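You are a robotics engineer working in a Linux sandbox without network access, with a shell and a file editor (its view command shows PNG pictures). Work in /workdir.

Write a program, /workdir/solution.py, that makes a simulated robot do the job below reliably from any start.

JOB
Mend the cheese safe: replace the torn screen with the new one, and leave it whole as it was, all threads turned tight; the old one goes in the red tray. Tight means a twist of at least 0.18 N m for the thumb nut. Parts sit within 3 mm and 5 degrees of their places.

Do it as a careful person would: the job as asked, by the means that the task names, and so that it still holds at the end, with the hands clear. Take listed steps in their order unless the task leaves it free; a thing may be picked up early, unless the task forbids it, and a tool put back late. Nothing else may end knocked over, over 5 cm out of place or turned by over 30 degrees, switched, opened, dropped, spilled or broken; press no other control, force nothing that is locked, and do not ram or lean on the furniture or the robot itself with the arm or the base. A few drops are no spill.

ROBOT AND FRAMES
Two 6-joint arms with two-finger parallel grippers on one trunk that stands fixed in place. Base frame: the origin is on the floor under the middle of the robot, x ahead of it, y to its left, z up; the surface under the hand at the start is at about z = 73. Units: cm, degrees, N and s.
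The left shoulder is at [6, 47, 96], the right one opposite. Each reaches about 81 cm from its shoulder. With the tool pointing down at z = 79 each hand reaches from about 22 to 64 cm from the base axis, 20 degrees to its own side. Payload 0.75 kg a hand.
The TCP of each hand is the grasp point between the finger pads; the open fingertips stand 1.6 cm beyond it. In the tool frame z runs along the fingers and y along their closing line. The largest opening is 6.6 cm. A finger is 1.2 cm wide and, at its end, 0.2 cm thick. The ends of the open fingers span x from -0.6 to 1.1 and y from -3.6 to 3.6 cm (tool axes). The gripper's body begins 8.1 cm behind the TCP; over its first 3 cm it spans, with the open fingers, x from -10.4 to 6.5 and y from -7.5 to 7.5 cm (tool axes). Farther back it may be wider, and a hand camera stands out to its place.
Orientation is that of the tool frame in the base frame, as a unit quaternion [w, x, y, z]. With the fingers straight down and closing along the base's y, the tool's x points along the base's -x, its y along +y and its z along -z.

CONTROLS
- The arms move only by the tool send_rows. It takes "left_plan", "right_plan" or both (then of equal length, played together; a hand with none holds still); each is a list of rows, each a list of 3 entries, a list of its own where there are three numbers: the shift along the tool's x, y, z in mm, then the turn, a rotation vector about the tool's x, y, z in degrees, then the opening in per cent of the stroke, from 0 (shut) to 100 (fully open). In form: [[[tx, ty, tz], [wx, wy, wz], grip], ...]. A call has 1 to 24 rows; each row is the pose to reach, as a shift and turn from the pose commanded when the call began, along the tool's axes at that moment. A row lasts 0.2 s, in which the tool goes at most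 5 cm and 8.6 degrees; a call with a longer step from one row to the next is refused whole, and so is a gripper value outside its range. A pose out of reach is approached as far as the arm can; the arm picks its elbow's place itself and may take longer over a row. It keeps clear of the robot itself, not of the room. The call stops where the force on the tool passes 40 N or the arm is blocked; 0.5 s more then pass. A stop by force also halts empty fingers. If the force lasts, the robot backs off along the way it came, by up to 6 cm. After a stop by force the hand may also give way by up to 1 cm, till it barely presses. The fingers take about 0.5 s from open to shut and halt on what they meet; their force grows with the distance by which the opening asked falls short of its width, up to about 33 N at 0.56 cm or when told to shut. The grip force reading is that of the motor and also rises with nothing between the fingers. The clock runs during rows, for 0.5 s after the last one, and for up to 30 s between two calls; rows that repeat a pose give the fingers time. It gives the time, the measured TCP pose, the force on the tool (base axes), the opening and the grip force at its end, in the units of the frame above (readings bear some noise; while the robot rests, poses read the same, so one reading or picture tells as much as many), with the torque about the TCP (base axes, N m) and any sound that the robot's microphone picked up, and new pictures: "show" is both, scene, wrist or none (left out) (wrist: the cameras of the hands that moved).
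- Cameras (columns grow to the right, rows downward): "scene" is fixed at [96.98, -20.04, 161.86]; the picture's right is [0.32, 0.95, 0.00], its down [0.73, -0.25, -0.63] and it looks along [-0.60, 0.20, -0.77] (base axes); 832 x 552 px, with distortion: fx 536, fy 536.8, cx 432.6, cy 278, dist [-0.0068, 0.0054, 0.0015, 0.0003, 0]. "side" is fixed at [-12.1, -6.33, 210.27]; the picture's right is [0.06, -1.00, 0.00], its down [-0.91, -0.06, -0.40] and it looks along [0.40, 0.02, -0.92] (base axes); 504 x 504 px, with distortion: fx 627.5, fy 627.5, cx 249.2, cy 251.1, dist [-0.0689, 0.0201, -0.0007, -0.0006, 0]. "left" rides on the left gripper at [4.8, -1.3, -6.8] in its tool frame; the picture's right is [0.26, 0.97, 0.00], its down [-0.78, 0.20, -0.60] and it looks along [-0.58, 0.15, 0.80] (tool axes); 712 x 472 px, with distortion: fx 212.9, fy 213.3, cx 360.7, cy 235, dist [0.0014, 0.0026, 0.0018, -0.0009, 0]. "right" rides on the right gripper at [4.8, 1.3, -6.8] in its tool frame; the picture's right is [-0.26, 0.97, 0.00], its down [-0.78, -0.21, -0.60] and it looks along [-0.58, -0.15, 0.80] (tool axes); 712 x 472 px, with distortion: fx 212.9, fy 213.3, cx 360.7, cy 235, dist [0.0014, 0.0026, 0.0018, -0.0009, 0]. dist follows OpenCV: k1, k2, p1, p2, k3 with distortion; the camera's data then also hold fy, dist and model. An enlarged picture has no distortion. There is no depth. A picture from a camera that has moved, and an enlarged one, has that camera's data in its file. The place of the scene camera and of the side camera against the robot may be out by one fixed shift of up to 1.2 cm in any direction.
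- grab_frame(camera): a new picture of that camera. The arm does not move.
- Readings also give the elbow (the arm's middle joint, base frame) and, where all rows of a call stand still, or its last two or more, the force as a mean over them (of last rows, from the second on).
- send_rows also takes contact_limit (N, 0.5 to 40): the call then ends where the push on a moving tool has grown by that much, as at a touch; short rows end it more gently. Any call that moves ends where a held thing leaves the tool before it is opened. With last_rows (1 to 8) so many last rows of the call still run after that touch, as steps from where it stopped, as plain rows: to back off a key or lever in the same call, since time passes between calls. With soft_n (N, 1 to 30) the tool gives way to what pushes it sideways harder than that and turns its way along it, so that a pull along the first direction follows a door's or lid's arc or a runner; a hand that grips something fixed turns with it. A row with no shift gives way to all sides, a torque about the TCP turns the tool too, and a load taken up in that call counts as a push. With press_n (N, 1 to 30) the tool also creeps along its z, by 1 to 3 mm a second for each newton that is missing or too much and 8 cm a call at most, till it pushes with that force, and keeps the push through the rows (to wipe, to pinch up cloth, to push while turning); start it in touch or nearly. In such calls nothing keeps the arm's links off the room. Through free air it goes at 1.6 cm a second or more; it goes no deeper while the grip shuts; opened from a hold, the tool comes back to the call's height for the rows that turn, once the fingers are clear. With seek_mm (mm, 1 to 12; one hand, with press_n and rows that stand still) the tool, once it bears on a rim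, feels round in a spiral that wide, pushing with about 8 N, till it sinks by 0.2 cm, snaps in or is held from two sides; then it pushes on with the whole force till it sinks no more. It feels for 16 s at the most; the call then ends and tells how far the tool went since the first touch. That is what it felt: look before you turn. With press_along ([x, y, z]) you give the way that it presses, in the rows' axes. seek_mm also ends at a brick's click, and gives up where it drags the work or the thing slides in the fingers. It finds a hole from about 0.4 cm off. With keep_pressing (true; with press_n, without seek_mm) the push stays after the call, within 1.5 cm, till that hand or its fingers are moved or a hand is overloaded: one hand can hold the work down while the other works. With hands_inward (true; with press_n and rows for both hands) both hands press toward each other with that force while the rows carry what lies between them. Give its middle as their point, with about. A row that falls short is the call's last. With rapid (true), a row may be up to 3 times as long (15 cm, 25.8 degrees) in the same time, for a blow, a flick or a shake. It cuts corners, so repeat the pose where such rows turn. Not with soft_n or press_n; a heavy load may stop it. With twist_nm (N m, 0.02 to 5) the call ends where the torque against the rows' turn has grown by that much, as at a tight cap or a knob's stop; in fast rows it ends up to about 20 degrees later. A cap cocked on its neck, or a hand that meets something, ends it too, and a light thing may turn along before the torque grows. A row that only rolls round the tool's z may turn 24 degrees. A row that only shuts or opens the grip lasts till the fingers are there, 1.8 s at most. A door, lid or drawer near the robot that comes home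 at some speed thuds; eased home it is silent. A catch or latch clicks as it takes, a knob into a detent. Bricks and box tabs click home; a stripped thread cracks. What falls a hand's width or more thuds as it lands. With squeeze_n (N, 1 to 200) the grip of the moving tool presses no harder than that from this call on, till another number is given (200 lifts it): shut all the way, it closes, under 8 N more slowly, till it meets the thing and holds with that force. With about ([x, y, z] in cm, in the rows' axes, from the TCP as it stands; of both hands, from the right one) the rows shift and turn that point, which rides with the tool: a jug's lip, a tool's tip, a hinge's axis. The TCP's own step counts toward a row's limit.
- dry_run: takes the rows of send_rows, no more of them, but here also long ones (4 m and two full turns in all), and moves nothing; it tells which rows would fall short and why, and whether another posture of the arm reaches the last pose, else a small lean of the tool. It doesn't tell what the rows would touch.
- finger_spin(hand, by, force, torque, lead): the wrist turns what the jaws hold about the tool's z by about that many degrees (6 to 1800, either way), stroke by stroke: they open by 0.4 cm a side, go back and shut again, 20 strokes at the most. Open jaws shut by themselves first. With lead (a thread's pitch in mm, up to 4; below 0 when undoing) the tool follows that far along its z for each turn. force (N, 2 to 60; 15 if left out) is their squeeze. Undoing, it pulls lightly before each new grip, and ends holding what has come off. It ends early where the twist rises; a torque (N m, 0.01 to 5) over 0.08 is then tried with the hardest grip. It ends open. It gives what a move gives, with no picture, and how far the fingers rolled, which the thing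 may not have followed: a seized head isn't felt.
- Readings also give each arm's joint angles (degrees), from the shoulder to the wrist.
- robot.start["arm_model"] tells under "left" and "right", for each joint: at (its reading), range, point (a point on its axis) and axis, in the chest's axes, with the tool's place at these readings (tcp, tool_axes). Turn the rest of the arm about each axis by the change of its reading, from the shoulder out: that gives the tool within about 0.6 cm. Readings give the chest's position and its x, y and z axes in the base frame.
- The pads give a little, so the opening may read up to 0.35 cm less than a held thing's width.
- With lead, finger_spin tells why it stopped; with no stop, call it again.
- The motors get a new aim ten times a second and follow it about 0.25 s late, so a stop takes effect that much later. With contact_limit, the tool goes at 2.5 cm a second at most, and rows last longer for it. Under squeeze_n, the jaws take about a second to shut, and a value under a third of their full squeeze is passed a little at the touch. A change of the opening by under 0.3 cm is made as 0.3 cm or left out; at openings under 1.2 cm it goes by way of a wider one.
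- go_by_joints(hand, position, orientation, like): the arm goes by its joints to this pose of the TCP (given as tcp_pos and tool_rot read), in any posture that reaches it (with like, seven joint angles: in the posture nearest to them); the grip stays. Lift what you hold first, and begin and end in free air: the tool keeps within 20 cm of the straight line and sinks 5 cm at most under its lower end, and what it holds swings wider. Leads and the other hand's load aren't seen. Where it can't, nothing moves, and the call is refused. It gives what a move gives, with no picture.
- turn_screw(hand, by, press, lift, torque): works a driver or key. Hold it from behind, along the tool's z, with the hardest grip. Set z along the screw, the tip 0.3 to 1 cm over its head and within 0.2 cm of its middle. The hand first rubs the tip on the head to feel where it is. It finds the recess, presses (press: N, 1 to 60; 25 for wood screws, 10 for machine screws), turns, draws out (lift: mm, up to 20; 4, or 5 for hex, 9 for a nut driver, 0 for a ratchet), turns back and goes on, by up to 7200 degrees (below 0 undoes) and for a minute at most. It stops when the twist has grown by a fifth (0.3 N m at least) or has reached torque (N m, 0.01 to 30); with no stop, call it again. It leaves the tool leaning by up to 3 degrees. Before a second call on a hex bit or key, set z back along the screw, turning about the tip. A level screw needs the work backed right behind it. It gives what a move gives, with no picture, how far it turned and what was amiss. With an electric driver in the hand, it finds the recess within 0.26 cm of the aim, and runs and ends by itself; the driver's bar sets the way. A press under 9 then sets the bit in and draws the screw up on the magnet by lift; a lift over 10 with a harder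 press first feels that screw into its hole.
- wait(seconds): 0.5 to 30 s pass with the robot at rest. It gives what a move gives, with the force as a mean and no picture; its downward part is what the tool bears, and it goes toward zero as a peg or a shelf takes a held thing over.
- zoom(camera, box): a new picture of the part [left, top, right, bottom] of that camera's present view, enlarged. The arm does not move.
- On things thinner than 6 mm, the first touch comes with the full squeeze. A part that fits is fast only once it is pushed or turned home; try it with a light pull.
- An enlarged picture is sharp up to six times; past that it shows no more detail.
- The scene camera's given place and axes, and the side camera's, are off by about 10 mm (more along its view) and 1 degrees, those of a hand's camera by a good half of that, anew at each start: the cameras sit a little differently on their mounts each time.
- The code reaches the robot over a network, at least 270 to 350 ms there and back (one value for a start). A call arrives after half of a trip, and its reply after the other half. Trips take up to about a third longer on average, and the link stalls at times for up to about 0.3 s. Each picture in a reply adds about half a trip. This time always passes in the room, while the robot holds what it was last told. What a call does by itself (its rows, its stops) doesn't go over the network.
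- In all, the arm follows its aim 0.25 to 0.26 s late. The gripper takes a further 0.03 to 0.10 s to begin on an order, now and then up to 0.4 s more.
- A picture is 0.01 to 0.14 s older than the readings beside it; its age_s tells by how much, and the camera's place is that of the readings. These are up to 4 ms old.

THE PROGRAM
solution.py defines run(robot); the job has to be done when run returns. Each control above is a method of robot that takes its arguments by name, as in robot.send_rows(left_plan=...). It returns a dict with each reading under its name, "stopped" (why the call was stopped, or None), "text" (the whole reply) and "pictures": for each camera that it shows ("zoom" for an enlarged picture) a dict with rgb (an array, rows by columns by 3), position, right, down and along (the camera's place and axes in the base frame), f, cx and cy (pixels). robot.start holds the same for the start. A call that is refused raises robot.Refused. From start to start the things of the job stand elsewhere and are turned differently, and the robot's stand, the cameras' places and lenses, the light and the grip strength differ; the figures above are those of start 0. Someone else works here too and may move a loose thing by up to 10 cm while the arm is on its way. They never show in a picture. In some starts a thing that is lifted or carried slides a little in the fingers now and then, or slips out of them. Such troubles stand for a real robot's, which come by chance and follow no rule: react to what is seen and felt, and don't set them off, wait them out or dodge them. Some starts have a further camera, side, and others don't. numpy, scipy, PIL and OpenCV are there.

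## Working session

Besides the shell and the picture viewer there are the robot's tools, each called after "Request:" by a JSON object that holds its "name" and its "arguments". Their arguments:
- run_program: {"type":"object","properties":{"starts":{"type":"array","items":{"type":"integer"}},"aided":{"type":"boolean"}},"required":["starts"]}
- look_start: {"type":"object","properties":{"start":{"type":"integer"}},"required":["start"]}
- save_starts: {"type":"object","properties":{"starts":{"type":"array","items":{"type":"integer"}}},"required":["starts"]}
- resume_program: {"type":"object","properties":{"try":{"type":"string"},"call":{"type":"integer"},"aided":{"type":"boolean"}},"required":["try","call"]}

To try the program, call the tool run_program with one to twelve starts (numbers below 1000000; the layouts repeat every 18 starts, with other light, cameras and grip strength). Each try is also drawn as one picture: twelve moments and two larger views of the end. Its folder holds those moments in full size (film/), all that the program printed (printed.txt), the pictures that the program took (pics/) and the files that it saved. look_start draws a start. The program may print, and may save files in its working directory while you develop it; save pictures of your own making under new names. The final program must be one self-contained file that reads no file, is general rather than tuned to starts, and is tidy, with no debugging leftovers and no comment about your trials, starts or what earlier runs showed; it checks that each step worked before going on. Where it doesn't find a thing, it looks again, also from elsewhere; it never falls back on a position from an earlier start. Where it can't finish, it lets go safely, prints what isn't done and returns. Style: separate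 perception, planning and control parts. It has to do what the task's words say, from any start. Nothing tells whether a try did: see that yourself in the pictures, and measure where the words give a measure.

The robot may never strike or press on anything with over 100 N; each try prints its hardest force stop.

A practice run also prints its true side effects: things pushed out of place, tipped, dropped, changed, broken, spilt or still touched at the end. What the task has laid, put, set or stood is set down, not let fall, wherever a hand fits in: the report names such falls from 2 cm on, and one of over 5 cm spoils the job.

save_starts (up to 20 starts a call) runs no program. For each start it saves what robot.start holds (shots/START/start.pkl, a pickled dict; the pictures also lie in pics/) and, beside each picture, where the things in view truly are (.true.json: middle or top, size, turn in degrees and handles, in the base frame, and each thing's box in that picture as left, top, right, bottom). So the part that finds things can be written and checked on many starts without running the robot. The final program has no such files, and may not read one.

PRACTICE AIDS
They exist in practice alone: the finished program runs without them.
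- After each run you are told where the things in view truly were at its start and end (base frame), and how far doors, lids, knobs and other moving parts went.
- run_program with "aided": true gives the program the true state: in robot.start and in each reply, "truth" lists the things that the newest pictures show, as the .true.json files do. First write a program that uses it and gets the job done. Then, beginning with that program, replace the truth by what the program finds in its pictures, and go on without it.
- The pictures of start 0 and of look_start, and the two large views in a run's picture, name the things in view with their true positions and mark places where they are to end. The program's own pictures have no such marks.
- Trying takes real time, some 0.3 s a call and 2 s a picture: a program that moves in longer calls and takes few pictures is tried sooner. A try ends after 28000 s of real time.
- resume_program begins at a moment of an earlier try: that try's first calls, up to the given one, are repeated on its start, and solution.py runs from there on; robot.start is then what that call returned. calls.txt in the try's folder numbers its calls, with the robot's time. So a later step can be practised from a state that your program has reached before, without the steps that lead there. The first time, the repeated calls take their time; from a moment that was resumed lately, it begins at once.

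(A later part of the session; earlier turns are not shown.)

```bash
cd /workdir && cat src/i_job.py
```

```text
# ======================================================================== the job

class Job(Crew):
    """The steps of the mending, in their order. Each can be taken up again from wherever it was broken off."""
    TOUR = [(0, 20, 0, 16), (35, 25, 60, 14), (0, 10, 130, 13), (-35, 25, 0, 14), (0, 15, -70, 13),
            (0, 15, -130, 13), (0, 35, 0, 15)]
    NUTS = ("first nut", "second nut")
    TIGHT, FIRM = 0.18, 0.5
    FALLEN = (2, 2, 0.6, 8, 8, 12)

    def __init__(self, robot):
        super().__init__(robot)
        self.slot, self.studs, self.lost = None, {}, {}
        self.undone = dict.fromkeys(self.NUTS, 0.0)

    def steps(self):
        first, second = self.NUTS
        return [("find the safe", self.find_safe), ("find the new screen and the tray", self.find_rest),
                ("take off the first nut", self.take_off, first), ("take off the second nut", self.take_off, second),
                ("take off the roof", self.take_off_roof), ("pull out the torn screen", self.pull_screen),
                ("lay the torn screen in the tray", self.lay_screen), ("put in the new screen", self.put_in_screen),
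                ("put the roof back", self.put_on_roof),
                ("screw the second nut back on", self.screw_on, second),
                ("screw the first nut back on", self.screw_on, first), ("draw the hands clear", self.retire)]

    def mend(self):
        """Do the steps, as far as they can be done. Returns the titles of those that were not."""
        steps, undone = self.steps(), []
        for index, (title, step, *args) in enumerate(steps):
            try:
                self.attempt(step, *args)
            except Trouble as trouble:
                print(f"Could not {title}: {trouble}.")
                self.let_go()
                if (step not in (self.lay_screen, self.screw_on) or self.parent("torn screen") == "safe"
                        or any(arm.loaded for arm in self.arms.values())):
                    return undone + [title for title, *_ in steps[index:]]
                undone.append(title)
        return undone

    def parent(self, name):
        return self.world.things[name].parent

    # -------------------------------------------------------------------- setbacks

    def attempt(self, step, *args):
        """Do a step; after a setback, get clear, find what has gone astray and do it again."""
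        for tries_left in range(4, -1, -1):
            try:
                for name in list(self.lost):
                    self.find_again(name)
                return step(*args)
            except Trouble as trouble:
                NOTE("SETBACK", repr(trouble))
                self.take_stock(trouble)
                if not tries_left:
                    raise

    def take_stock(self, trouble):
        """Note what has slipped from a hand or has been moved, and get the hands clear."""
        world, reply = self.world, self.robot.wait(seconds=0.5)
        self.plan.setbacks += 1
        if isinstance(trouble, Moved) and self.parent(trouble.name) not in OTHER:
            self.lost.update({name: world.pose(name) for name in (world.root(trouble.name), trouble.name)})
        for side, arm in self.arms.items():
            arm.take_in(reply)
            if arm.empty or not arm.loaded:
                arm.loaded = False
                for name in world.held(side):
                    self.lost[name] = world.pose(name)
                    world.put(name, "table", self.AWAY, np.zeros(6))
        for side in OTHER:
            with suppress(Trouble):
                self.withdraw(side)

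    def seats(self, name):
        """The places in other things where a part may sit."""
        if name in self.studs:
            return [("safe", self.studs[name] @ shift(z=THREAD))]
        if name == "roof":
            return [("safe", ROOF_SEAT)]
        if name in ("torn screen", "new screen"):
            return [("safe", SLOTS[self.slot])] + [("holder", HOLDER_SLOT)] * (name == "new screen")
        return []

    def sits(self, name, parent, seat):
        """Whether two views show a part in a seat."""
        world = self.world
        world.put(name, parent, seat, (0.1, 0.1, 0.3, 1, 1, 0.3))
        seen = [world.observe(picture, name, search=True) for picture in islice(self.views(name), 2)]
        x, y, z = (inv(seat) @ world.within(parent, name))[:3, 3]
        return bool(seen) and all(seen) and max(abs(x), abs(y), z) < 0.45

    def find_again(self, name):
        """Find a thing that has been moved or has slipped from a hand."""
        world, last = self.world, self.lost[name]
        seats = [(parent, seat) for parent, seat in self.seats(name)
                 if norm((world.pose(parent) @ seat - last)[:2, 3]) < 12]
        if name == "holder":
            world.forget("new screen")
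            self.find_holder(near(last[:3, 3], 30))
        elif not any(self.sits(name, *seat) for seat in seats):
            self.find_near(name, inv(world.pose("table")) @ last)
        NOTE("found", name, self.parent(name), step_of(world.pose(name)), tilt(world.pose(name)))
        del self.lost[name]

    def find_near(self, name, last):
        """Search round a thing's last pose over the table. A part may also have fallen on the safe."""
        world, shape = self.world, self.world.shape(name)
        areas, spread, level = {0: near(last[:3, 3], 45)}, on_table(2, 5), 0
        if name not in ("safe", "tray"):
            areas[ROOF_TOP], spread = near(world.pose("safe")[:3, 3], 10), self.FALLEN
            level = world.ground(last[:3, 3], name)
        roofed = name == "safe" and "roof" in world.things and self.parent("roof") == "safe"
        try:
            self.find(name, ROOFED_SAFE if roofed else shape, areas, spread, [footing(last, shape, level)])
        finally:
            world.reshape(name, shape)
        pose = world.within("table", name)
        if shape is NUT:
            pose = levelled(pose) if tilt(pose) < 20 else pose
        elif shape is not SCREEN:
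            pose = pose @ frame(rot_z(90 * round((heading(last[:3, 0]) - heading(pose[:3, 0])) / 90)))
        world.put(name, "table", pose, np.divide(spread, 10), pivot=footing(pose, shape, pose[2, 3]))

    def let_go(self):
        """Put down what the hands hold and draw them clear, as far as that can be done."""
        self.lost.clear()
        for side in OTHER:
            for name in self.world.held(side):
                with suppress(Trouble):
                    self.park(name)
        for side in OTHER:
            with suppress(Trouble):
                self.retire(side)

    # -------------------------------------------------------------------- looking round

    def find_safe(self):
        """Find the safe, and learn the arms' and cameras' errors by looking at it from many sides."""
        world = self.world
        self.find("safe", SHUT_SAFE, {0: AHEAD})
        for side in self.plan.by_distance(world.pose("safe")[:3, 3]):
            self.retire(OTHER[side])
            for index, (swing, lean, roll, distance) in enumerate(self.TOUR):
                middle = apply(world.pose("safe"), (0, 0, ROOF_TOP))
                picture = self.regard(side, middle, distance, bearings=[self.plan.bearing(side, middle) + swing],
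                                      leans=range(lean, 58, 3), rolls=[roll])
                if picture:
                    if index == 0:
                        world.balance(picture)
                    if index in (0, 3):
                        world.observe(picture, side)
                    if not world.observe(picture, "safe", search=index < 3):
                        self.confirm(picture, "safe")
        self.retire()
        for camera in set(world.cameras) - set(OTHER):
            picture = self.look(camera)
            world.observe(picture, "safe", search=True)
            world.balance(picture)
        world.reshape("safe", ROOFED_SAFE)
        self.studs = dict(zip(self.NUTS, sorted(STUDS, key=lambda stud: -min(
            norm((world.pose("safe") @ stud)[:3, 3] - arm.shoulder) for arm in world.arms.values()))))
        for nut, stud in self.studs.items():
            world.put(nut, "safe", stud, (0.08, 0.08, 0.02, 0, 0, 0), NUT)

    def find_holder(self, area):
        self.find("holder", FULL_HOLDER, {0: area})
        self.world.reshape("holder", HOLDER)
        self.world.put("new screen", "holder", HOLDER_SLOT, (0.1, 0.1, 0.05, 0, 1.5, 0.3), SCREEN)

    def find_rest(self):
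        """Find the new screen and the tray, and set aside some of the bare table for the roof."""
        world = self.world
        area = AHEAD & ~near(world.pose("safe")[:3, 3], 11)
        world.forget("new screen")
        self.find_holder(area)
        self.find("tray", TRAY, {0: area})
        self.retire()
        for camera in set(world.cameras) - set(OTHER):
            picture = self.look(camera)
            for name in ("tray", "holder", "new screen"):
                world.observe(picture, name, search=name != "new screen")
        self.plan.bare = bare_table(self.survey())
        world.put("roof", "safe", ROOF_SEAT, np.zeros(6), ROOF)
        hold = self.plan.upright_hold(knob_grip, "roof", self.roof_parking, self.NUTS)
        world.forget("roof")
        if hold is None:
            raise Trouble("there is no room on the table for the roof")
        place = inv(world.pose("table")) @ hold[-1]
        world.put("room for the roof", "table", place, np.zeros(6), Shape([], ROOF.bulk, []))

    # -------------------------------------------------------------------- loose parts

    def take(self, name, grip, goal, width):
        """Take a round part in a grip that can bring it to a goal. Returns the hand and the goal's place."""
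        if self.parent(name) in OTHER:
            self.park(name)
        for _ in range(5):
            hold = tilt(self.world.pose(name)) < 20 and self.plan.upright_hold(grip, name, goal)
            if hold:
                side, yaw, lean, place = hold
                NOTE("take", name, side, yaw, lean)
                self.lift(side, name, lambda pose: unturned(pose) @ grip(yaw, lean), width)
                return side, place
            if name in self.NUTS:
                self.stand_up(name)
            elif goal != self.roof_parking:
                self.move_roof()
        raise Trouble(f"neither hand can take the {name}")

    def park(self, name):
        """Put a held thing on the bare table: upright if the hand can do that, else as it hangs."""
        world, side, shape = self.world, self.parent(name), self.world.shape(name)
        self.feel(side, name)
        for rest in (shape.rests[0], resting(shape.bulk, world.pose(name)[:3, :3])):
            place = self.plan.parking(side, name, world.within(name, side), rest)
            if place is not None:
                self.set_down(side, name, place)
                return self.confirm(self.look(side), name)
        raise Trouble(f"there is no room on the table for the {name}")

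    def stand_up(self, nut):
        """Move a nut that lies awkwardly to a handy place, turning it upright as far as one go allows."""
        side, yaw, lean, place = self.plan.righting(nut)
        NOTE("right", nut, side, yaw, lean, tilt(self.world.pose(nut)), tilt(place))
        self.lift(side, nut, lambda pose: lying_nut_grip(pose, yaw, lean), NUT_WIDTH)
        self.set_down(side, nut, place)
        self.lost[nut] = self.world.pose(nut)
        self.find_again(nut)

    # -------------------------------------------------------------------- nuts

    def height(self, nut):
        """How far a nut stands over the roof."""
        return self.world.within("safe", nut)[2, 3] - ROOF_TOP

    def begin_strokes(self, nut):
        """Bring one hand round a nut, with the other bearing on the roof so that the safe stays put."""
        world, plan = self.world, self.plan.strokes(nut)
        NOTE("plan", plan.side, plan.lean, plan.yaws[0], plan.yaws[-1])
        helper = self.arms[OTHER[plan.side]]
        self.retire(plan.side)
        helper.open_to(0)
        self.travel(helper.side, shift(z=4) @ world.pose("safe") @ plan.helper)
        self.confirm(self.look(helper.side), "safe")
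        helper.go(shift(z=0.8) @ world.pose("safe") @ plan.helper, 1.0)
        self.steady(plan)
        self.approach(plan.side, nut, lambda _: self.on_nut(nut, plan, np.median(plan.yaws)), 4.0)
        return plan

    def steady(self, plan):
        self.arms[OTHER[plan.side]].go(shift(z=-1.0) @ self.world.pose("safe") @ plan.helper, 0.3, free=False)

    def end_strokes(self, plan):
        self.arms[OTHER[plan.side]].rise(3, 0.8, free=False)
        self.retire(OTHER[plan.side])

    def on_nut(self, nut, plan, yaw):
        return shift(*self.world.pose(nut)[:3, 3]) @ nut_grip(yaw, plan.lean, self.height(nut))

    def swing(self, nut, plan, last):
        """Let go of a nut and go round it with open fingers, then see where it stands."""
        arm, pace, middle = self.arms[plan.side], 8 if plan.lean else 20, np.median(plan.yaws)
        first = middle + wrap(heading(arm.pose[:3, 1]) - 90 - middle)
        arm.open_to(4.0)
        yaws = np.linspace(first, last, int(abs(last - first) / pace) + 2)[1:]
        arm.send(arm.commands_for([self.on_nut(nut, plan, yaw) for yaw in yaws], 1.2 * pace), rapid=True, show="wrist")
        self.world.belief.loosen(nut, (0.01, 0.01, 0.1, 0, 0, 0))
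        self.confirm(self.world.picture(plan.side, arm.reply["pictures"][plan.side]), nut)
        arm.settle(self.on_nut(nut, plan, last), 0.25, 0.25, 3)

    def stroke(self, nut, plan, first, last, home, press=0.0, **guard):
        """Take hold of a nut and turn it along its thread, steering it towards the place where it belongs."""
        arm, pace = self.arms[plan.side], 8 if plan.lean else 20
        self.swing(nut, plan, first)
        stray = (home - self.world.pose(nut)[:3, 3]) * (1, 1, 0)
        stray = stray * 0.45 / max(norm(stray), 0.45) - press * UP
        poses = [shift(*stray * min(1, 3 * share) + UP * PITCH * share * (last - first) / 360)
                 @ self.on_nut(nut, plan, first + share * (last - first))
                 for share in np.linspace(0, 1, int(abs(last - first) / pace) + 2)[1:]]
        commands = [arm.command] + arm.commands_for(poses, 1.2 * pace)
        arm.send(commands + commands[-1:], [0.0] * (len(commands) + 1), False, rapid=True, **guard)
        NOTE("stroke", nut, round(self.height(nut), 2), stray, arm.twist, arm.reading("force"), arm.opening)
        if arm.opening < NUT_WIDTH / 2:
            raise Moved(nut)

    def take_off(self, nut):
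        world = self.world
        if self.parent(nut) == "safe":
            plan = self.begin_strokes(nut)
            arm, home = self.arms[plan.side], world.pose(nut)[:3, 3]
            while self.undone[nut] < THREAD + 0.3 * PITCH or self.height(nut) < THREAD / 2:
                if self.undone[nut] > 3 * THREAD:
                    raise Trouble(f"the {nut} does not come loose")
                self.stroke(nut, plan, plan.yaws[0], plan.yaws[-1], home)
                self.undone[nut] += PITCH * np.ptp(plan.yaws) / 360
            self.undone[nut] = THREAD - PITCH
            self.swing(nut, plan, np.median(plan.yaws))
            self.grasp(plan.side, nut, NUT_WIDTH)
            arm.draw_up(1.8, 0.3)
            arm.go(self.plan.overhead(plan.side, arm.pose, arm.pose[2, 3] + 3), 1.0)
            self.end_strokes(plan)
        if self.parent(nut) in OTHER:
            self.park(nut)
        if world.ground(world.pose(nut)[:3, 3], nut) > 0:
            self.stand_up(nut)

    def put_on(self, nut):
        world, stud = self.world, nut + " stud"

        def goal(side, grip, spare):
            top = world.pose(stud)[:3, 3] + (0, 0, THREAD)
            yaws = self.plan.bearing(side, top) - heading(-grip[:3, 0]) + np.array([0, -20, 20, -40, 40])
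            return self.plan.setting(side, grip, [frame(rot_z(yaw), top) for yaw in yaws], 2.5, [nut, stud], spare)

        if self.parent(nut) != "safe":
            world.put(stud, "safe", self.studs[nut], (0.1, 0.1, 0, 0, 0, 0), STUD)
            side, place = self.take(nut, nut_grip, goal, NUT_WIDTH)
            turn = (inv(world.pose("safe")) @ place)[:3, :3]

            def over_stud(height):
                return frame(turn, apply(world.within("safe", stud), (0, 0, height)))

            self.present(side, nut, over_stud(STUD_TOP - ROOF_TOP))
            self.fit_in(side, nut, over_stud(STUD_TOP - ROOF_TOP), NUT_FITTING)
            self.push_home(side, nut, over_stud(THREAD))
            self.arms[side].open_to(4.2)
            world.put(nut, "safe", unturned(over_stud(THREAD)), (0.08, 0.08, 0.1, 0, 0, 0))
            self.arms[side].rise(4, 1.0)
            if not world.observe(self.look(side), nut):
                raise Moved(nut)
        world.forget(stud)

    def nip(self, nut, plan, friction):
        """Turn a seated nut on in small steps with the hardest grip, till that slips. Returns each step's twist."""
        arm, first, twists = self.arms[plan.side], plan.yaws[-1], []
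        self.swing(nut, plan, first)
        arm.shut()
        for yaw in first - np.arange(5, min(np.ptp(plan.yaws), 46), 5):
            arm.send(arm.commands_for([self.on_nut(nut, plan, yaw)]) * 2, free=False)
            twists.append((arm.twist - friction) / np.cos(np.radians(plan.lean)))
            if sum(twist > self.FIRM for twist in twists) == 2 or twists[-1] < max(twists) - 0.1 > 0.1:
                break
        NOTE("nip", nut, self.height(nut), friction, np.array(twists), plan.lean)
        return twists

    def run_down(self, nut, plan, home, frictions):
        """Turn a nut on by one stroke. Returns whether it met its seat; if not, the stroke tells of the friction."""
        arm, press = self.arms[plan.side], 0.3 * (self.height(nut) > THREAD - 1.5 * PITCH)
        try:
            self.stroke(nut, plan, plan.yaws[-1], plan.yaws[0], home, press, twist_nm=0.12)
        except Stopped:
            if "torque" not in arm.reply["stopped"]:
                raise
            self.steady(plan)
            return True
        if arm.twist > np.median(frictions) + 0.1 and self.height(nut) < 2 * PITCH:
            return True
        frictions.append(arm.twist)
        return False

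    def screw_on(self, nut):
        """Put a nut on and turn it down. One reading of the twist is unsure, so it has to stay high over many steps."""
        self.put_on(nut)
        plan = self.begin_strokes(nut)
        home, frictions, nips = self.world.pose(nut)[:3, 3], [0.17], []

        def steps_over(level):
            return sum(twist > level for twists in nips for twist in twists)

        while steps_over(self.TIGHT + 0.01) < 16 and steps_over(self.FIRM) < 4:
            if len(frictions) * np.ptp(plan.yaws) > 720 * THREAD / PITCH or len(nips) > 24:
                raise Trouble(f"the {nut} does not get tight")
            if (nips and max(nips[-1]) > self.TIGHT / 2) or self.run_down(nut, plan, home, frictions):
                nips.append(self.nip(nut, plan, np.median(frictions)))
        self.swing(nut, plan, np.median(plan.yaws))
        self.arms[plan.side].rise(4, 1.0)
        self.end_strokes(plan)
        if self.height(nut) > THREAD / 2:
            raise Trouble(f"the {nut} has seized above the roof")

    # -------------------------------------------------------------------- roof

    def roof_parking(self, side, grip, _):
        return self.plan.parking(side, "roof", grip)

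    def move_roof(self):
        """Bring the roof to a handy place on the table."""
        side, place = self.take("roof", knob_grip, self.roof_parking, KNOB_WIDTH)
        self.world.belief.loosen("safe", on_table(0.2, 1))
        self.set_down(side, "roof", place)
        self.confirm(self.look(side), "roof")

    def take_off_roof(self):
        world = self.world
        if "roof" not in world.things:
            world.forget("room for the roof")
            world.put("roof", "safe", ROOF_SEAT, (0.05, 0.05, 0.01, 0, 0, 0.3), ROOF)
            world.reshape("safe", open_safe())
        if self.parent("roof") in OTHER:
            self.park("roof")
        if self.parent("roof") == "safe" or world.ground(world.pose("roof")[:3, 3], "roof") > 0:
            self.move_roof()

    def put_on_roof(self):
        world = self.world

        def goal(side, grip, spare):
            bearing = self.plan.bearing(side, world.pose("safe")[:3, 3])
            places = [world.pose("safe") @ ROOF_SEAT @ frame(rot_z(turn)) for turn in (0, 180)]
            places.sort(key=lambda place: abs(wrap(heading(-(place @ grip)[:3, 0]) - bearing)))
            return self.plan.setting(side, grip, places, 3.5, ["roof"], spare)

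        if self.parent("roof") != "safe":
            side, place = self.take("roof", knob_grip, goal, KNOB_WIDTH)
            seat = ROOF_SEAT @ frame(rot_z(180 * round(heading((inv(world.pose("safe")) @ place)[:3, 0]) / 180)))
            mouth = shift(z=STUD_TOP - POST_TOP) @ seat
            self.present(side, "roof", mouth)
            self.fit_in(side, "roof", mouth, ROOF_FITTING)
            self.push_home(side, "roof", seat)
            self.arms[side].open_to(4.6)
            world.put("roof", "safe", seat, (0.1, 0.1, 0.1, 0.5, 0.5, 0.5))
            self.arms[side].rise(3, 1.0)
            self.confirm(self.look(side), "roof")
            NOTE("seated", step_of(inv(seat) @ world.within("safe", "roof")))
        world.forget("roof")
        world.reshape("safe", ROOFED_SAFE)
        world.belief.loosen("safe", on_table(0.15, 0.6))

    # -------------------------------------------------------------------- screens

    def find_tear(self):
        """Look at the screens, the nearest first, till one shows a tear from two sides."""
        world = self.world
        for slot in sorted(range(4), key=lambda slot: (world.pose("safe") @ SLOTS[slot])[0, 3]):
            areas = []
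            for swing in (-25, 25):
                mesh = world.pose("safe") @ SLOTS[slot] @ shift(z=8)
                facing = heading(mesh[:3, 0] * np.sign(mesh[0, 0] + 1e-6))
                for side in self.plan.by_distance(mesh[:3, 3]):
                    self.retire(OTHER[side])
                    picture = self.regard(side, mesh[:3, 3], 15, bearings=[facing + swing, facing + 180 + swing],
                                          leans=(25, 15, 35, 45))
                    if picture:
                        self.confirm(picture, "safe")
                        areas.append(tear_area(world, picture, slot))
                        break
            NOTE("tear", slot, np.array(areas))
            if areas and min(areas) > 0.8:
                return slot
        raise Trouble("no screen shows a tear")

    def pull_screen(self):
        world, name = self.world, "torn screen"
        if self.slot is None:
            self.slot = self.find_tear()
            world.reshape("safe", open_safe(self.slot))
            world.put(name, "safe", SLOTS[self.slot], (0.04, 0.04, 0.03, 0, 0, 0), SCREEN)
        if self.parent(name) != "safe":
            return
        for side in self.plan.by_distance(world.pose("tray")[:3, 3])[::-1]:
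            grip = self.plan.screen_hold(side, [self.plan.slot_stand(self.slot)])
            if grip is not None:
                break
        else:
            raise Trouble("neither hand can pull the torn screen out")
        self.draw_out(side, name, grip, SCREEN_LIFT)

    def draw_out(self, side, name, grip, height):
        """Take a standing screen by its top bar and draw it up out of its grooves."""
        self.retire(OTHER[side])
        self.approach(side, name, lambda pose: pose @ grip, 3.0)
        self.grasp(side, name, SCREEN_THICK)
        self.arms[side].draw_up(height, 0.7 if height > 5 else 0.5)
        self.feel(side, name)

    def pass_over(self, name, grips):
        """Pass a screen from the hand that holds it to the other, which takes it in one of some grips."""
        world, giver = self.world, self.arms[self.parent(name)]
        taker = self.arms[OTHER[giver.side]]
        place, grip = self.plan.handover(giver.side, world.within(name, giver.side), grips)
        self.retire(taker.side)
        self.travel(giver.side, self.holding(giver.side, name, place))
        self.feel(giver.side, name)
        taker.open_to(4.0)
        self.travel(taker.side, world.pose(name) @ grip @ shift(z=-7))
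        world.track_held(name, [self.look(side) for side in (giver.side, taker.side, "scene")])
        for depth in (3, 0):
            taker.go(world.pose(name) @ grip @ shift(z=-depth), 1.0)
            world.observe(self.look(taker.side), name)
        taker.settle(world.pose(name) @ grip, 0.15, 0.15, 3)
        self.grasp(taker.side, name, SCREEN_THICK)
        giver.open_to(4.0)
        giver.go(giver.pose @ shift(z=-5), 1.0)
        self.retire(giver.side)
        if grip[2, 3] < 3:
            world.hold(name, taker.side, world.within(taker.side, name) @ UPSIDE_DOWN, World.IN_HAND)

    def ready(self, name, use, grips):
        """Pass a screen between the hands till `use` has a plan for a hand and its grip. Returns hand and plan.

        `grips` gives the grips in which a hand may take it over.
        """
        if self.parent(name) not in OTHER:
            raise Trouble(f"the {name} has fallen flat, so that the fingers cannot get hold of it")
        for _ in range(4):
            side = self.parent(name)
            self.feel(side, name)
            plan = use(side, self.world.within(name, side))
            if plan is not None:
                return side, plan
            self.pass_over(name, grips(OTHER[side]))
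        raise Trouble(f"no grip on the {name} will do")

    def in_tray(self, name):
        middle = apply(self.world.within("tray", name), (0, 0, SCREEN_TALL / 2))
        return self.parent(name) == "table" and abs(middle).max() < 3

    def lay_screen(self):
        world, name = self.world, "torn screen"
        self.pull_screen()
        if self.in_tray(name):
            return
        for _ in range(2):
            side, (entry, path) = self.ready(name, self.plan.laying, lambda _: SIDE_GRIPS)
            self.retire(OTHER[side])
            self.travel(side, entry[0])
            self.confirm(self.look(side), "tray")
        arm = self.arms[side]
        for pose, pace in zip(entry[1:], (1.0, 0.5, 0.3)):
            arm.go(pose, pace, free=pace == 1.0)
        arm.open_to(4.0)
        self.lost[name] = world.pose("tray") @ ON_ITS_BACK
        world.put(name, "table", self.AWAY, np.zeros(6))
        arm.follow(path, free=False)
        self.find_again(name)
        if not self.in_tray(name):
            raise Trouble("the torn screen has missed the tray")

    def put_in_screen(self):
        world, name = self.world, "new screen"

        def grips(taker):
            best, grip = self.plan.entry_hold(self.slot, name, (taker, OTHER[taker]))
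            return [grip, UPSIDE_DOWN @ grip] if best == taker else SIDE_GRIPS

        if self.parent(name) == "holder":
            side, grip = self.plan.entry_hold(self.slot, name, self.plan.by_distance(world.pose(name)[:3, 3]))
            NOTE("hold", side, step_of(grip))
            self.draw_out(side, name, grip, 3)
            self.withdraw(side)
        if self.parent(name) != "safe":
            side, end = self.ready(name, partial(self.plan.entry, self.slot), grips)
            mouth = shift(z=POST_TOP - end[2, 3]) @ end
            self.present(side, name, mouth, 2.0)
            self.fit_in(side, name, mouth, SCREEN_FITTING)
            self.push_home(side, name, end)
            self.arms[side].open_to(2.5)
            seat = shift(z=SLOTS[self.slot][2, 3] - end[2, 3]) @ end
            world.put(name, "safe", seat, (0.05, 0.05, 0.4, 0, 0, 0))
            self.arms[side].rise(5, 1.0)
            self.confirm(self.look(side), name)
            NOTE("seated", step_of(inv(seat) @ world.within("safe", name)))
        world.forget(name)
        world.reshape("safe", open_safe())


def run(robot):
    undone = Job(robot).mend()
    print("Not done: " + "; ".join(undone) + "." if undone else "The cheese safe is mended.")
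```

```bash
cd /workdir && cat src/f_plan.py
```

```text
# ======================================================================== planning

class Bulk:
    """Placed solids, merged for quick distance tests."""

    def __init__(self, placed):
        pairs = [(pose, solid) for pose, solids in placed for solid in solids]
        self.points = np.vstack([apply(pose, solid.wire) for pose, solid in pairs]).astype(np.float32)
        most = max(len(solid.planes) for _, solid in pairs)
        self.planes = np.stack([np.resize(solid.planes, (most, 4)) @ inv(pose) for pose, solid in pairs], 1)

    def distance(self, pose, points):
        """A lower bound on the distance to points that are given in a frame at `pose`."""
        planes = (self.planes @ pose).astype(np.float32)
        return float((planes[..., :3] @ points.T + planes[..., 3:]).max(0).min())

    def gap(self, pose, other):
        """How far this bulk, put at `pose`, stays from another."""
        return min(other.distance(pose, self.points), self.distance(inv(pose), other.points))


def upright_grip(height, deep, yaw, lean):
    """A hand's pose on an upright part: the pads at `height`, the fingertips `deep` below that."""
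    aside, corner = abs(lean) / 140, 0.78 if lean > 0 else -0.23
    reach = (deep - (corner - aside) * np.sin(np.radians(lean))) / np.cos(np.radians(lean))
    return frame(pointing(yaw, lean), (0, 0, height)) @ shift(-aside, 0, reach - FINGER_END)


def nut_grip(yaw, lean, raised=0.0):
    return upright_grip(NUT_MIDDLE, 0.7 + np.clip(raised, 0, 0.3), yaw, lean)


def lying_nut_grip(nut, yaw, lean):
    """A hand's pose on a nut, however that lies."""
    return shift(*apply(nut, (0, 0, NUT_MIDDLE))) @ upright_grip(0, 0.6 if tilt(nut) < 135 else 0.35, yaw, lean)


def knob_grip(yaw, lean):
    return upright_grip(KNOB_MIDDLE, 1.1, yaw, lean)


def bar_grip(along, lean, roll):
    """A hand's pose on a screen's top bar."""
    return frame(pointing(90, lean) @ rot_z(roll), (0, along, SCREEN_TALL - 0.75)) @ shift(z=1.25 - FINGER_END)


def by_its_faces(grip):
    """Whether a grip on a screen pinches its thickness."""
    return abs(grip[0, 1]) > 0.9


SIDE_GRIPS = [frame(rot([90 * way, 0, 0]), (0, 0, SCREEN_TALL / 2)) @ shift(z=SCREEN_HALF - SCREEN_TALL)
              @ bar_grip(0, 0, roll) for way in (-1, 1) for roll in (0, 180)]


# How a part is felt into place: the two ends that have to enter, how far they are swept across and along the line
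# between them, how far the first is drawn in along that line, how much higher the second is held meanwhile, and how
# far off in x and y an end may seem that truly is in. A nut's two ends are as good as one.
Fitting = namedtuple("Fitting", "ends across along inset rake slack")
NUT_FITTING = Fitting(np.array([(0, y, 0) for y in span(0.01)]), 0.27, 0.27, 0, 0, (0.45, 0.45))
ROOF_FITTING = Fitting(np.array([(*stud[:2, 3], 0) for stud in STUDS]), 0.28, 0.28, 0, 1.1, (0.7, 0.7))
SCREEN_FITTING = Fitting(np.array([(0, y, 0) for y in span(SCREEN_HALF)]), 0.35, 0, 0.22, 1.1, (0.33, 0.55))


def with_ends(fitting, offsets):
    """The pose that shifts a part's two ends by the given offsets."""
    half = fitting.ends[0]
    return frame(rot(np.degrees(np.cross(half, offsets[0] - offsets[1])) / (2 * half @ half)), np.mean(offsets, 0))


def sweep(fitting, lead, entered, height, count):
    """Row by row, the offsets of a part's ends while the leading end, or after it the other, is swept at a height.

    The sweeps begin at another side each time, and grow wider when many have been needed.
    """
    along = fitting.ends[lead] / norm(fitting.ends[lead])
    across, rows = np.cross(along, UP), np.minimum(np.arange(1, 23), 20)[:, None]
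    swell = np.minimum(1, 1.2 * np.sin(rows * np.pi / 20))
    x, y = np.clip(count / 12 + 0.6, 1, 1.6) * swell * [wave(0.8 * rows + 2.1 * count) for wave in (np.sin, np.cos)]
    if entered:
        both = (0.6 * fitting.along * y + 0.8 * fitting.inset * np.minimum(1, 2 * swell)) * along
        ends = [both - 0.6 * UP, both + 1.15 * fitting.across * x * across + height * UP]
    else:
        both = fitting.across * x * across + (fitting.along * y - fitting.inset) * along + height * UP
        ends = [both, both + fitting.rake * UP]
    return np.roll(np.stack(ends, 1), lead, 1)


def raised(pose, *heights):
    return [shift(z=height) @ pose for height in heights]


def longest_run(flags):
    """The slice of the longest run of true values."""
    edges = np.flatnonzero(np.diff(np.r_[0, flags, 0].astype(int))).reshape(-1, 2)
    return slice(*max(edges, key=np.ptp, default=(0, 0)))


Strokes = namedtuple("Strokes", "side lean yaws helper")
# Where a screen stands: the poses that it may have, its lift, what is around it, and the reach that is to be spared.
Stand = namedtuple("Stand", "poses lift around spare")


class Planner:
    """Chooses grips, places and routes that the arms can reach without meeting anything."""
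    REACH, LIFT = 59.3, 3.6

    def __init__(self, world):
        self.world = world
        self.bare, self.setbacks = None, 0

    def bearing(self, side, point):
        return heading(point - self.world.arms[side].shoulder)

    def by_distance(self, point):
        """The arms, the nearer one first."""
        return sorted(self.world.arms, key=lambda side: norm(point - self.world.arms[side].shoulder))

    def posture(self, side, pose, spare=0.0):
        """The joint angles for a pose, or None where the arm cannot take it well, with some reach to spare."""
        arm = self.world.arms[side]
        if not 22 < arm.stretch(pose) < self.REACH - spare:
            return None
        joints = arm.posture(pose)
        within = (joints > arm.limits[:, 0] + 8) & (joints < arm.limits[:, 1] - 8)
        return joints if within.all() and joints[4] > 18 and abs(joints[3]) < 100 else None

    def reaches(self, side, poses, spare=0.0):
        """Whether an arm can go through the poses without turning its wrist round."""
        postures = []
        for pose in poses:
            postures.append(self.posture(side, pose, spare))
            if postures[-1] is None or abs(postures[-1] - postures[0]).max() > 120:
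                return False
        return True

    def body(self, side):
        """A hand with what it holds, in its tool frame."""
        world = self.world
        return Bulk([(world.within(side, name), world.shape(name).bulk) for name in [side, *world.held(side)]])

    def room(self, side, without=()):
        """All that a hand must keep clear of."""
        world = self.world
        names = {*world.things, *world.arms} - {side, *world.held(side), *without}
        return Bulk([(np.eye(4), [ROBOT_BEAM])] + [(world.pose(name), world.shape(name).bulk) for name in names])

    def fits(self, side, poses, body, room, margin):
        return self.reaches(side, poses) and all(body.gap(pose, room) > margin for pose in poses)

    # -------------------------------------------------------------------- routes and views

    def overhead(self, side, pose, height):
        """A pose raised to some height, and drawn in towards the shoulder as far as that takes."""
        inward = rot_z(self.bearing(side, pose[:3, 3])) @ (-1, 0, 0)
        pose = shift(z=max(height - pose[2, 3], 0)) @ pose
        for _ in range(20):
            if self.world.arms[side].stretch(pose) < self.REACH - 0.5:
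                break
            pose = shift(*inward) @ pose
        return pose

    def swung(self, side, pose, spare, most):
        """A pose, swung about the pads' closing line as far as it takes to bring it within reach."""
        poses = (pose @ PADS @ frame(rot([0, way * angle, 0])) @ inv(PADS) for angle in range(most) for way in (-1, 1))
        return next((each for each in poses if self.world.arms[side].stretch(each) < self.REACH - spare), pose)

    def joint_path(self, side, stops):
        arm = self.world.arms[side]
        path = []
        for a, b in zip(stops, stops[1:]):
            first, last = arm.inverse(a), arm.inverse(b)
            count = int(max(abs(last - first).max() / 6, norm(b[:3, 3] - a[:3, 3]) / 3)) + 1
            path += [arm.forward(joints) for joints in np.linspace(first, last, count + 1)[1:]]
        return path

    def route(self, side, target, margin=3.0):
        """Poses from where a hand is to `target`: directly if that is clear, else by a detour, or None."""
        start, body, room = self.world.pose(side), self.body(side), self.room(side)
        arm, ends = self.world.arms[side], [(pose[:3, 3], body.gap(pose, room)) for pose in (start, target)]

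        def shortfall(pose):
            wanted = min(margin, *(gap - 0.2 + 0.15 * norm(pose[:3, 3] - point) for point, gap in ends))
            return (wanted - body.gap(pose, room)) / max(wanted, 0.3)

        out, back = (self.overhead(side, pose @ shift(z=-9), 0) for pose in (start, target))
        detours = [[], [back], [out], [out, back]]
        for height in (97, 102, 107, 112, 117):
            up, over = self.overhead(side, start, height), self.overhead(side, target, height)
            detours += [[up], [over], [up, over]]
        detours += [[first, self.rest(side), last] for first, last in product((out, up), (back, over))]
        tried = []
        for detour in detours:
            if not all(arm.manages(stop, arm.posture(stop) - (0, 0, 0, 0, 4, 0)) for stop in detour):
                continue
            path = self.joint_path(side, [start, *detour, target])
            tried.append((max(map(shortfall, path)), path))
            if tried[-1][0] <= 0:
                break
        worst, path = min(tried, key=lambda entry: entry[0])
        return path if worst < 0.55 else None

    def way_out(self, side):
        """The nearest pose above a hand that is well clear of everything."""
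        pose, body, room = self.world.pose(side), self.body(side), self.room(side)
        ways = [self.overhead(side, self.swung(side, way, 0.5, 25), 0) for way in raised(pose, *range(0, 17, 2))]
        return next((way for way in ways if body.gap(way, room) > 2), ways[2])

    def rest(self, side, swing=0):
        """A pose out of the other arm's way, from which the hand's camera overlooks the table."""
        shoulder = self.world.arms[side].shoulder
        way = (swing - 25) * np.sign(shoulder[1])
        return frame(pointing(way, 15), shoulder + rot_z(way) @ (24, 0, 14))

    def view(self, side, target, distance, bearings=None, leans=range(10, 61, 5), rolls=(0,)):
        """The route to the first clear pose that points the hand at `target`, or None."""
        body, room = self.body(side), self.room(side)
        for bearing, lean, roll in product(bearings or [self.bearing(side, target)], leans, rolls):
            pose = frame(pointing(bearing, lean) @ rot_z(roll), target) @ shift(z=-distance)
            path = self.fits(side, [pose], body, room, 2.5) and self.route(side, pose)
            if path:
                return path
        return None

    # -------------------------------------------------------------------- nuts and roof

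    def strokes(self, nut):
        """Which hand turns a nut, how it leans, through which headings, and where the other holds the roof."""
        best = max((self.strokes_by(side, nut) for side in OTHER), key=lambda plan: len(plan.yaws) - plan.lean / 8)
        if len(best.yaws) < 6:
            raise Trouble(f"neither hand has room to turn {nut}")
        return best

    def strokes_by(self, side, nut):
        place, body = shift(*self.world.pose(nut)[:3, 3]), Bulk([(np.eye(4), hand(4.0).bulk)])
        safe, room = Bulk([(self.world.pose("safe"), ROOFED_SAFE.bulk)]), self.room(side, (nut, "safe", *OTHER))

        def clear(pose):
            return self.reaches(side, raised(pose, 0, 1)) and body.gap(pose, safe) > 0.3 and body.gap(pose, room) > 1.5

        yaws = self.bearing(side, place[:3, 3]) + np.arange(-150, 151, 4)
        sweeps = {lean: yaws[longest_run([clear(place @ nut_grip(yaw, lean)) for yaw in yaws])]
                  for lean in range(0, 43, 6)}
        lean = max(sweeps, key=lambda lean: len(sweeps[lean]) - lean / 6)
        yaws, best = sweeps[lean], Strokes(side, lean, [], None)
        for helper in self.steadying(OTHER[side], place[:3, 3]):
            other = Bulk([(helper, hand(0.0).bulk)])
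            free = yaws[longest_run([body.gap(place @ nut_grip(yaw, lean), other) > 2.2 for yaw in yaws])]
            if len(free) > 1.1 * len(best.yaws):
                best = Strokes(side, lean, free, inv(self.world.pose("safe")) @ helper)
            if len(best.yaws) >= 0.9 * len(yaws):
                break
        return best

    def steadying(self, side, away_from):
        """Poses in which shut fingers touch the roof, those far from a point first."""
        body, room = Bulk([(np.eye(4), hand(0.0).bulk)]), self.room(side, OTHER)
        points = sorted(apply(self.world.pose("safe"), ring(6.8, ROOF_TOP)), key=lambda point: -norm(point - away_from))
        for point, lean, swing in product(points[:11], (45, 58, 30), (0, -30, 30)):
            pose = frame(pointing(self.bearing(side, point) + swing, lean), point) @ shift(-0.78, 0, -FINGER_END)
            if self.reaches(side, raised(pose, -1, 4)) and body.gap(shift(z=0.8) @ pose, room) > 0.7:
                yield pose

    def upright_hold(self, grip, name, goal, without=()):
        """An arm, its grip's yaw and lean for lifting a round part, and the place that `goal` finds for that grip.

        Returns None if there is no such grip.
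        """
        place, body = self.world.pose(name), Bulk([(np.eye(4), hand(4.5).bulk)])
        rooms = {side: self.room(side, (name, self.world.root(name), "table", *OTHER, *without)) for side in OTHER}
        swings = [*np.roll((0, -25, 25), self.setbacks), -50, 50, -75, 75]
        for spare, lean, side, swing in product((3, 1.5, 0), range(0, 43, 6), self.by_distance(place[:3, 3]), swings):
            yaw = self.bearing(side, place[:3, 3]) + swing
            poses = raised(unturned(place) @ grip(yaw, lean), 0, self.LIFT)
            if self.reaches(side, poses, spare) and self.fits(side, poses, body, rooms[side], 1.5):
                found = goal(side, inv(place) @ poses[0], spare)
                if found is not None:
                    return side, yaw, lean, found
        return None

    def righting(self, nut):
        """How to take up a nut that lies awkwardly and leave it handy, as near upright as one turn of the hand can.

        Returns an arm, its grip's yaw and lean, and the place.
        """
        pose, body, options = self.world.pose(nut), Bulk([(np.eye(4), hand(3.8).bulk)]), []
        if 20 < tilt(pose) < 160:
            ways = [(heading(pose[:3, 2]), tilt(pose)), (heading(pose[:3, 2]) + 180, -tilt(pose))]
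        else:
            ways = list(product(range(0, 360, 20), (180, -180) if tilt(pose) > 90 else (0,)))
        for side in OTHER:
            room = self.room(side, (nut, *OTHER))
            for (yaw, slant), lean in product(ways, range(-30, 49, 6)):
                taking, last = lying_nut_grip(pose, yaw, lean), np.clip(lean + slant, -30, 48)
                if self.fits(side, raised(taking, 0, self.LIFT), body, room, 0):
                    cost = max(abs(slant + lean - last), 10) + (abs(lean) + abs(last)) / 30
                    options.append((cost - 3 * min(body.gap(shift(z=1) @ taking, room), 1), side, yaw, lean, last))
        for _, side, yaw, lean, last in sorted(options)[:30]:
            rest = resting(NUT.solids, rot([0, lean - last, 0]) @ rot_z(-yaw) @ pose[:3, :3])
            place = self.parking(side, nut, inv(pose) @ lying_nut_grip(pose, yaw, lean), rest)
            if place is not None:
                return side, yaw, lean, place
        raise Trouble(f"neither hand can take the {nut}")

    def setting(self, side, grip, places, lift, without, spare):
        """The first of some places at which a hand can put down what it holds by `grip`."""
        body, room = Bulk([(np.eye(4), hand(4.5).bulk)]), self.room(side, (*without, OTHER[side]))
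        return next((place for place in places if self.reaches(side, raised(place @ grip, lift), spare)
                     and self.fits(side, raised(place @ grip, 0, lift), body, room, 0.25)), None)

    def spots(self, side, facing, half):
        """Places on the bare table for a square of some half width: first those handy, inland and near the safe."""
        offsets = GRID - self.world.arms[side].shoulder[:2]
        bearings, reach = np.degrees(np.arctan2(offsets[..., 1], offsets[..., 0])), norm(offsets, axis=-1)
        merit = np.minimum(inland(self.bare), 14) / 4 - norm(GRID - self.world.pose("safe")[:2, 3], axis=-1) / 10
        merit -= abs(reach - 44) / 12 + np.maximum(reach - 55, 0) / 2
        bare, spots = np.pad(self.bare, 20), []
        for yaw in range(0, 360, 15):
            cells = np.round(apply(frame(rot_z(yaw)), ring(half, 0, 6) + ring(half / 2, 0))[:, :2] + 20).astype(int)
            free = np.min([bare[x:x + len(GRID), y:y + GRID.shape[1]] for x, y in cells], 0)
            swing = wrap(yaw + facing - bearings)
            score = merit + np.minimum(free, 5) - abs(swing) / 50
            usable = (free > 1.9) & (abs(swing) < 80) & (reach < 75)
            spots += [(score[x, y], *GRID[x, y], yaw) for x, y in np.argwhere(usable) if x % 2 == y % 2 == 0]
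        return [frame(rot_z(yaw), (x, y, 0)) for _, x, y, yaw in sorted(spots, reverse=True)]

    def parking(self, side, name, grip, rest=np.eye(4)):
        """A place on the bare table for a thing that is held by `grip`, or None. A wide thing may overhang a little."""
        half = extent(self.world.shape(name))[0]
        body = Bulk([(rest, self.world.shape(name).bulk), (rest @ grip, hand(4.5).bulk)])
        room = self.room(side, (name, "table", OTHER[side]))
        if body.points[:, 2].min() < -0.3:
            return None
        for share, margin in ((1, 3), (0.8, 2.5), (0.65, 1.8)):
            for spot in self.spots(side, heading((rest @ grip)[:3, 1]) - 90, share * half):
                place = self.world.pose("table") @ spot
                if self.reaches(side, raised(place @ rest @ grip, 0, 8)) and body.gap(place, room) > margin:
                    return place @ rest
        return None

    # -------------------------------------------------------------------- screens

    def screen_hold(self, side, stands):
        """The plainest grip on a screen's top bar with which an arm can lift it out of each of some stands, or None."""
        body, found = Bulk([(np.eye(4), hand(2.5).bulk)]), []
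        grips = product(np.arange(-4, 4.1, 1), range(-60, 61, 5), (0, 180))
        for cost, *way in sorted((4 * abs(along) + abs(lean), along, lean, roll) for along, lean, roll in grips):
            if found and cost > found[0][0]:
                break
            grip = bar_grip(*way)
            poses = [self.pose_in(side, stand, grip, body) for stand in stands]
            if all(pose is not None for pose in poses):
                twist = max(abs(self.posture(side, pose @ grip)[5]) for pose in poses)
                found = sorted(found + [(cost + twist / 12, grip)], key=lambda entry: entry[0])
        return found[0][1] if found else None

    def pose_in(self, side, stand, grip, body):
        """The first of a stand's poses that an arm manages with a screen in some grip."""
        return next((pose for pose in stand.poses if self.reaches(side, raised(pose @ grip, stand.lift, 0), stand.spare)
                     and body.gap(pose @ grip, stand.around) > 0.5), None)

    def slot_stand(self, slot, turns=(0,), short=0.0, spare=0.0):
        """One of the safe's slots as a stand, in which the screen is held `short` of its seat."""
        safe, others = self.world.pose("safe"), ("safe", "torn screen", "new screen", *OTHER)
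        screens = [part for other in range(4) if other != slot for part in moved(SCREEN.bulk, SLOTS[other])]
        around = Bulk([(safe, SAFE_FRAME + screens)] + [(self.world.pose(name), self.world.shape(name).bulk)
                                                        for name in self.world.things if name not in others])
        poses = [safe @ SLOTS[slot] @ frame(rot_z(turn), (0, 0, short)) for turn in turns]
        return Stand(poses, SCREEN_LIFT - short, around, spare)

    def entry_stands(self, slot):
        """Ways of putting a screen into a slot, the easiest first."""
        for short, spare in ((0, 2.7), (0, 1.5), (0.7, 2.7), (0, 0.5), (0.7, 0.5), (1.4, 1.5), (1.4, 0), (2.5, 0)):
            yield self.slot_stand(slot, (0, 180), short, spare)

    def entry_hold(self, slot, name, sides):
        """An arm and a grip that can put a screen into a slot, and take it from the holder if it stands there."""
        pose = self.world.pose(name)
        for stand, side in product(self.entry_stands(slot), sides):
            holder = [Stand([pose], 3, self.room(side, (name, OTHER[side])), 0)] * (self.world.root(name) == "holder")
            grip = self.screen_hold(side, holder + [stand])
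            if grip is not None:
                return side, grip
        raise Trouble("neither hand can bring the new screen to the safe")

    def entry(self, slot, side, grip):
        """The pose on the safe down to which an arm can slide a screen that it holds by `grip`, or None."""
        body = Bulk([(np.eye(4), hand(2.5).bulk)])
        if by_its_faces(grip) and grip[2, 3] > SCREEN_TALL - 2:
            for stand in self.entry_stands(slot):
                pose = self.pose_in(side, stand._replace(spare=stand.spare - 0.4), grip, body)
                if pose is not None:
                    return inv(self.world.pose("safe")) @ pose
        return None

    def handover(self, giver, grip, grips):
        """A screen's pose between the hands, and the one of some grips in which the other hand takes it there."""
        taker, body = OTHER[giver], Bulk([(np.eye(4), hand(4.0).bulk)])
        loaded, room = self.body(giver), self.room(giver, OTHER)
        grips = [each for each in grips if body.gap(each, Bulk([(grip, hand(4.0).bulk)])) > 2]
        turns = [way * turn for turn in (45, 30, 60, 90, 135, 120, 150, 0, 180) for way in (1, -1)]
        for pitch, x, y, z, turn, yaw in product((0, 40, -40, 90, -90), (36, 42, 30), (0, -6, 6), (105, 109), turns,
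                                                 (0, 180)):
            screen = frame(rot([0, pitch, 0]) @ rot_z(yaw) @ rot([turn, 0, 0]), (x, y, z)) @ shift(z=-SCREEN_TALL / 2)
            if self.fits(giver, [screen @ grip, screen @ grip @ shift(z=-5)], loaded, room, 3):
                for each in grips:
                    taking = screen @ each
                    if (self.fits(taker, [taking, taking @ shift(z=-7)], body, room, 3)
                            and abs(self.posture(taker, taking)[5]) < 100):
                        return screen, each
        raise Trouble("the hands cannot pass the screen to each other")

    def laying(self, side, grip):
        """How a hand that holds a screen by its side lays it in the tray, or None if it cannot.

        Returns the poses that bring the screen's far edge in and stand it on the tray's floor, and those in which
        the open hand lets the near edge down on its lower finger and draws that finger out.
        """
        tray, body = self.world.pose("tray"), Bulk([(np.eye(4), hand(4.0).bulk)])
        room, length = self.room(side, ("tray", "table", OTHER[side])), 2 * SCREEN_HALF
        askew = min((inv(plain) @ grip for plain in SIDE_GRIPS), key=lambda pose: norm(turn_of(pose)))
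        if norm(askew[:3, 3]) > 3 or not by_its_faces(grip):
            return None
        facing = self.bearing(side, tray[:3, 3]) - heading(tray[:3, 0])
        ways = sorted(range(0, 360, 90), key=lambda way: abs(wrap(way - facing)))
        far = (0, 0, length - 2 + FINGER_END)
        for share, way, slope, roll in product((1, 0.6, 0.2), ways, (55, 50, 60, 45, 65), (90, -90)):
            hinge = tray @ frame(rot_z(way)) @ shift(TRAY_INSIDE - 0.6, 0, TRAY_FLOOR)

            def leaning(angle, gap):
                edge = hinge @ frame(rot([0, angle, 0])) @ shift(-length) @ frame(rot([0, -angle, 0]))
                return edge @ frame(pointing(0, 90 - slope)) @ shift(-gap / 2, 0, 2 - FINGER_END) @ frame(rot_z(roll))

            def backed(pose, back, up):
                return shift(*hinge[:3, :3] @ (-back, 0, up)) @ pose

            standing = leaning(slope, SCREEN_THICK) @ frame(rot(share * turn_of(askew)), far)
            standing = standing @ shift(*-apply(inv(askew), far))
            entry = [backed(standing, *step) for step in ((1.5, 5), (1.5, 0.8), (0, 0.6), (0, -0.1))]
            lowest = np.degrees(np.arcsin((0.4 + 2 * np.sin(np.radians(slope))) / length))
            path = [leaning(angle, 4.0) for angle in np.linspace(slope - 7, lowest, 14)]
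            path += [backed(path[-1], 0.25 * step, 0.04 * step) for step in range(1, 7)]
            path += [path[-1] @ shift(z=-depth) for depth in (0.5, 1.5, 3, 5, 7)]
            if self.fits(side, entry + path[::4], body, room, 2):
                return entry, path
        return None
```

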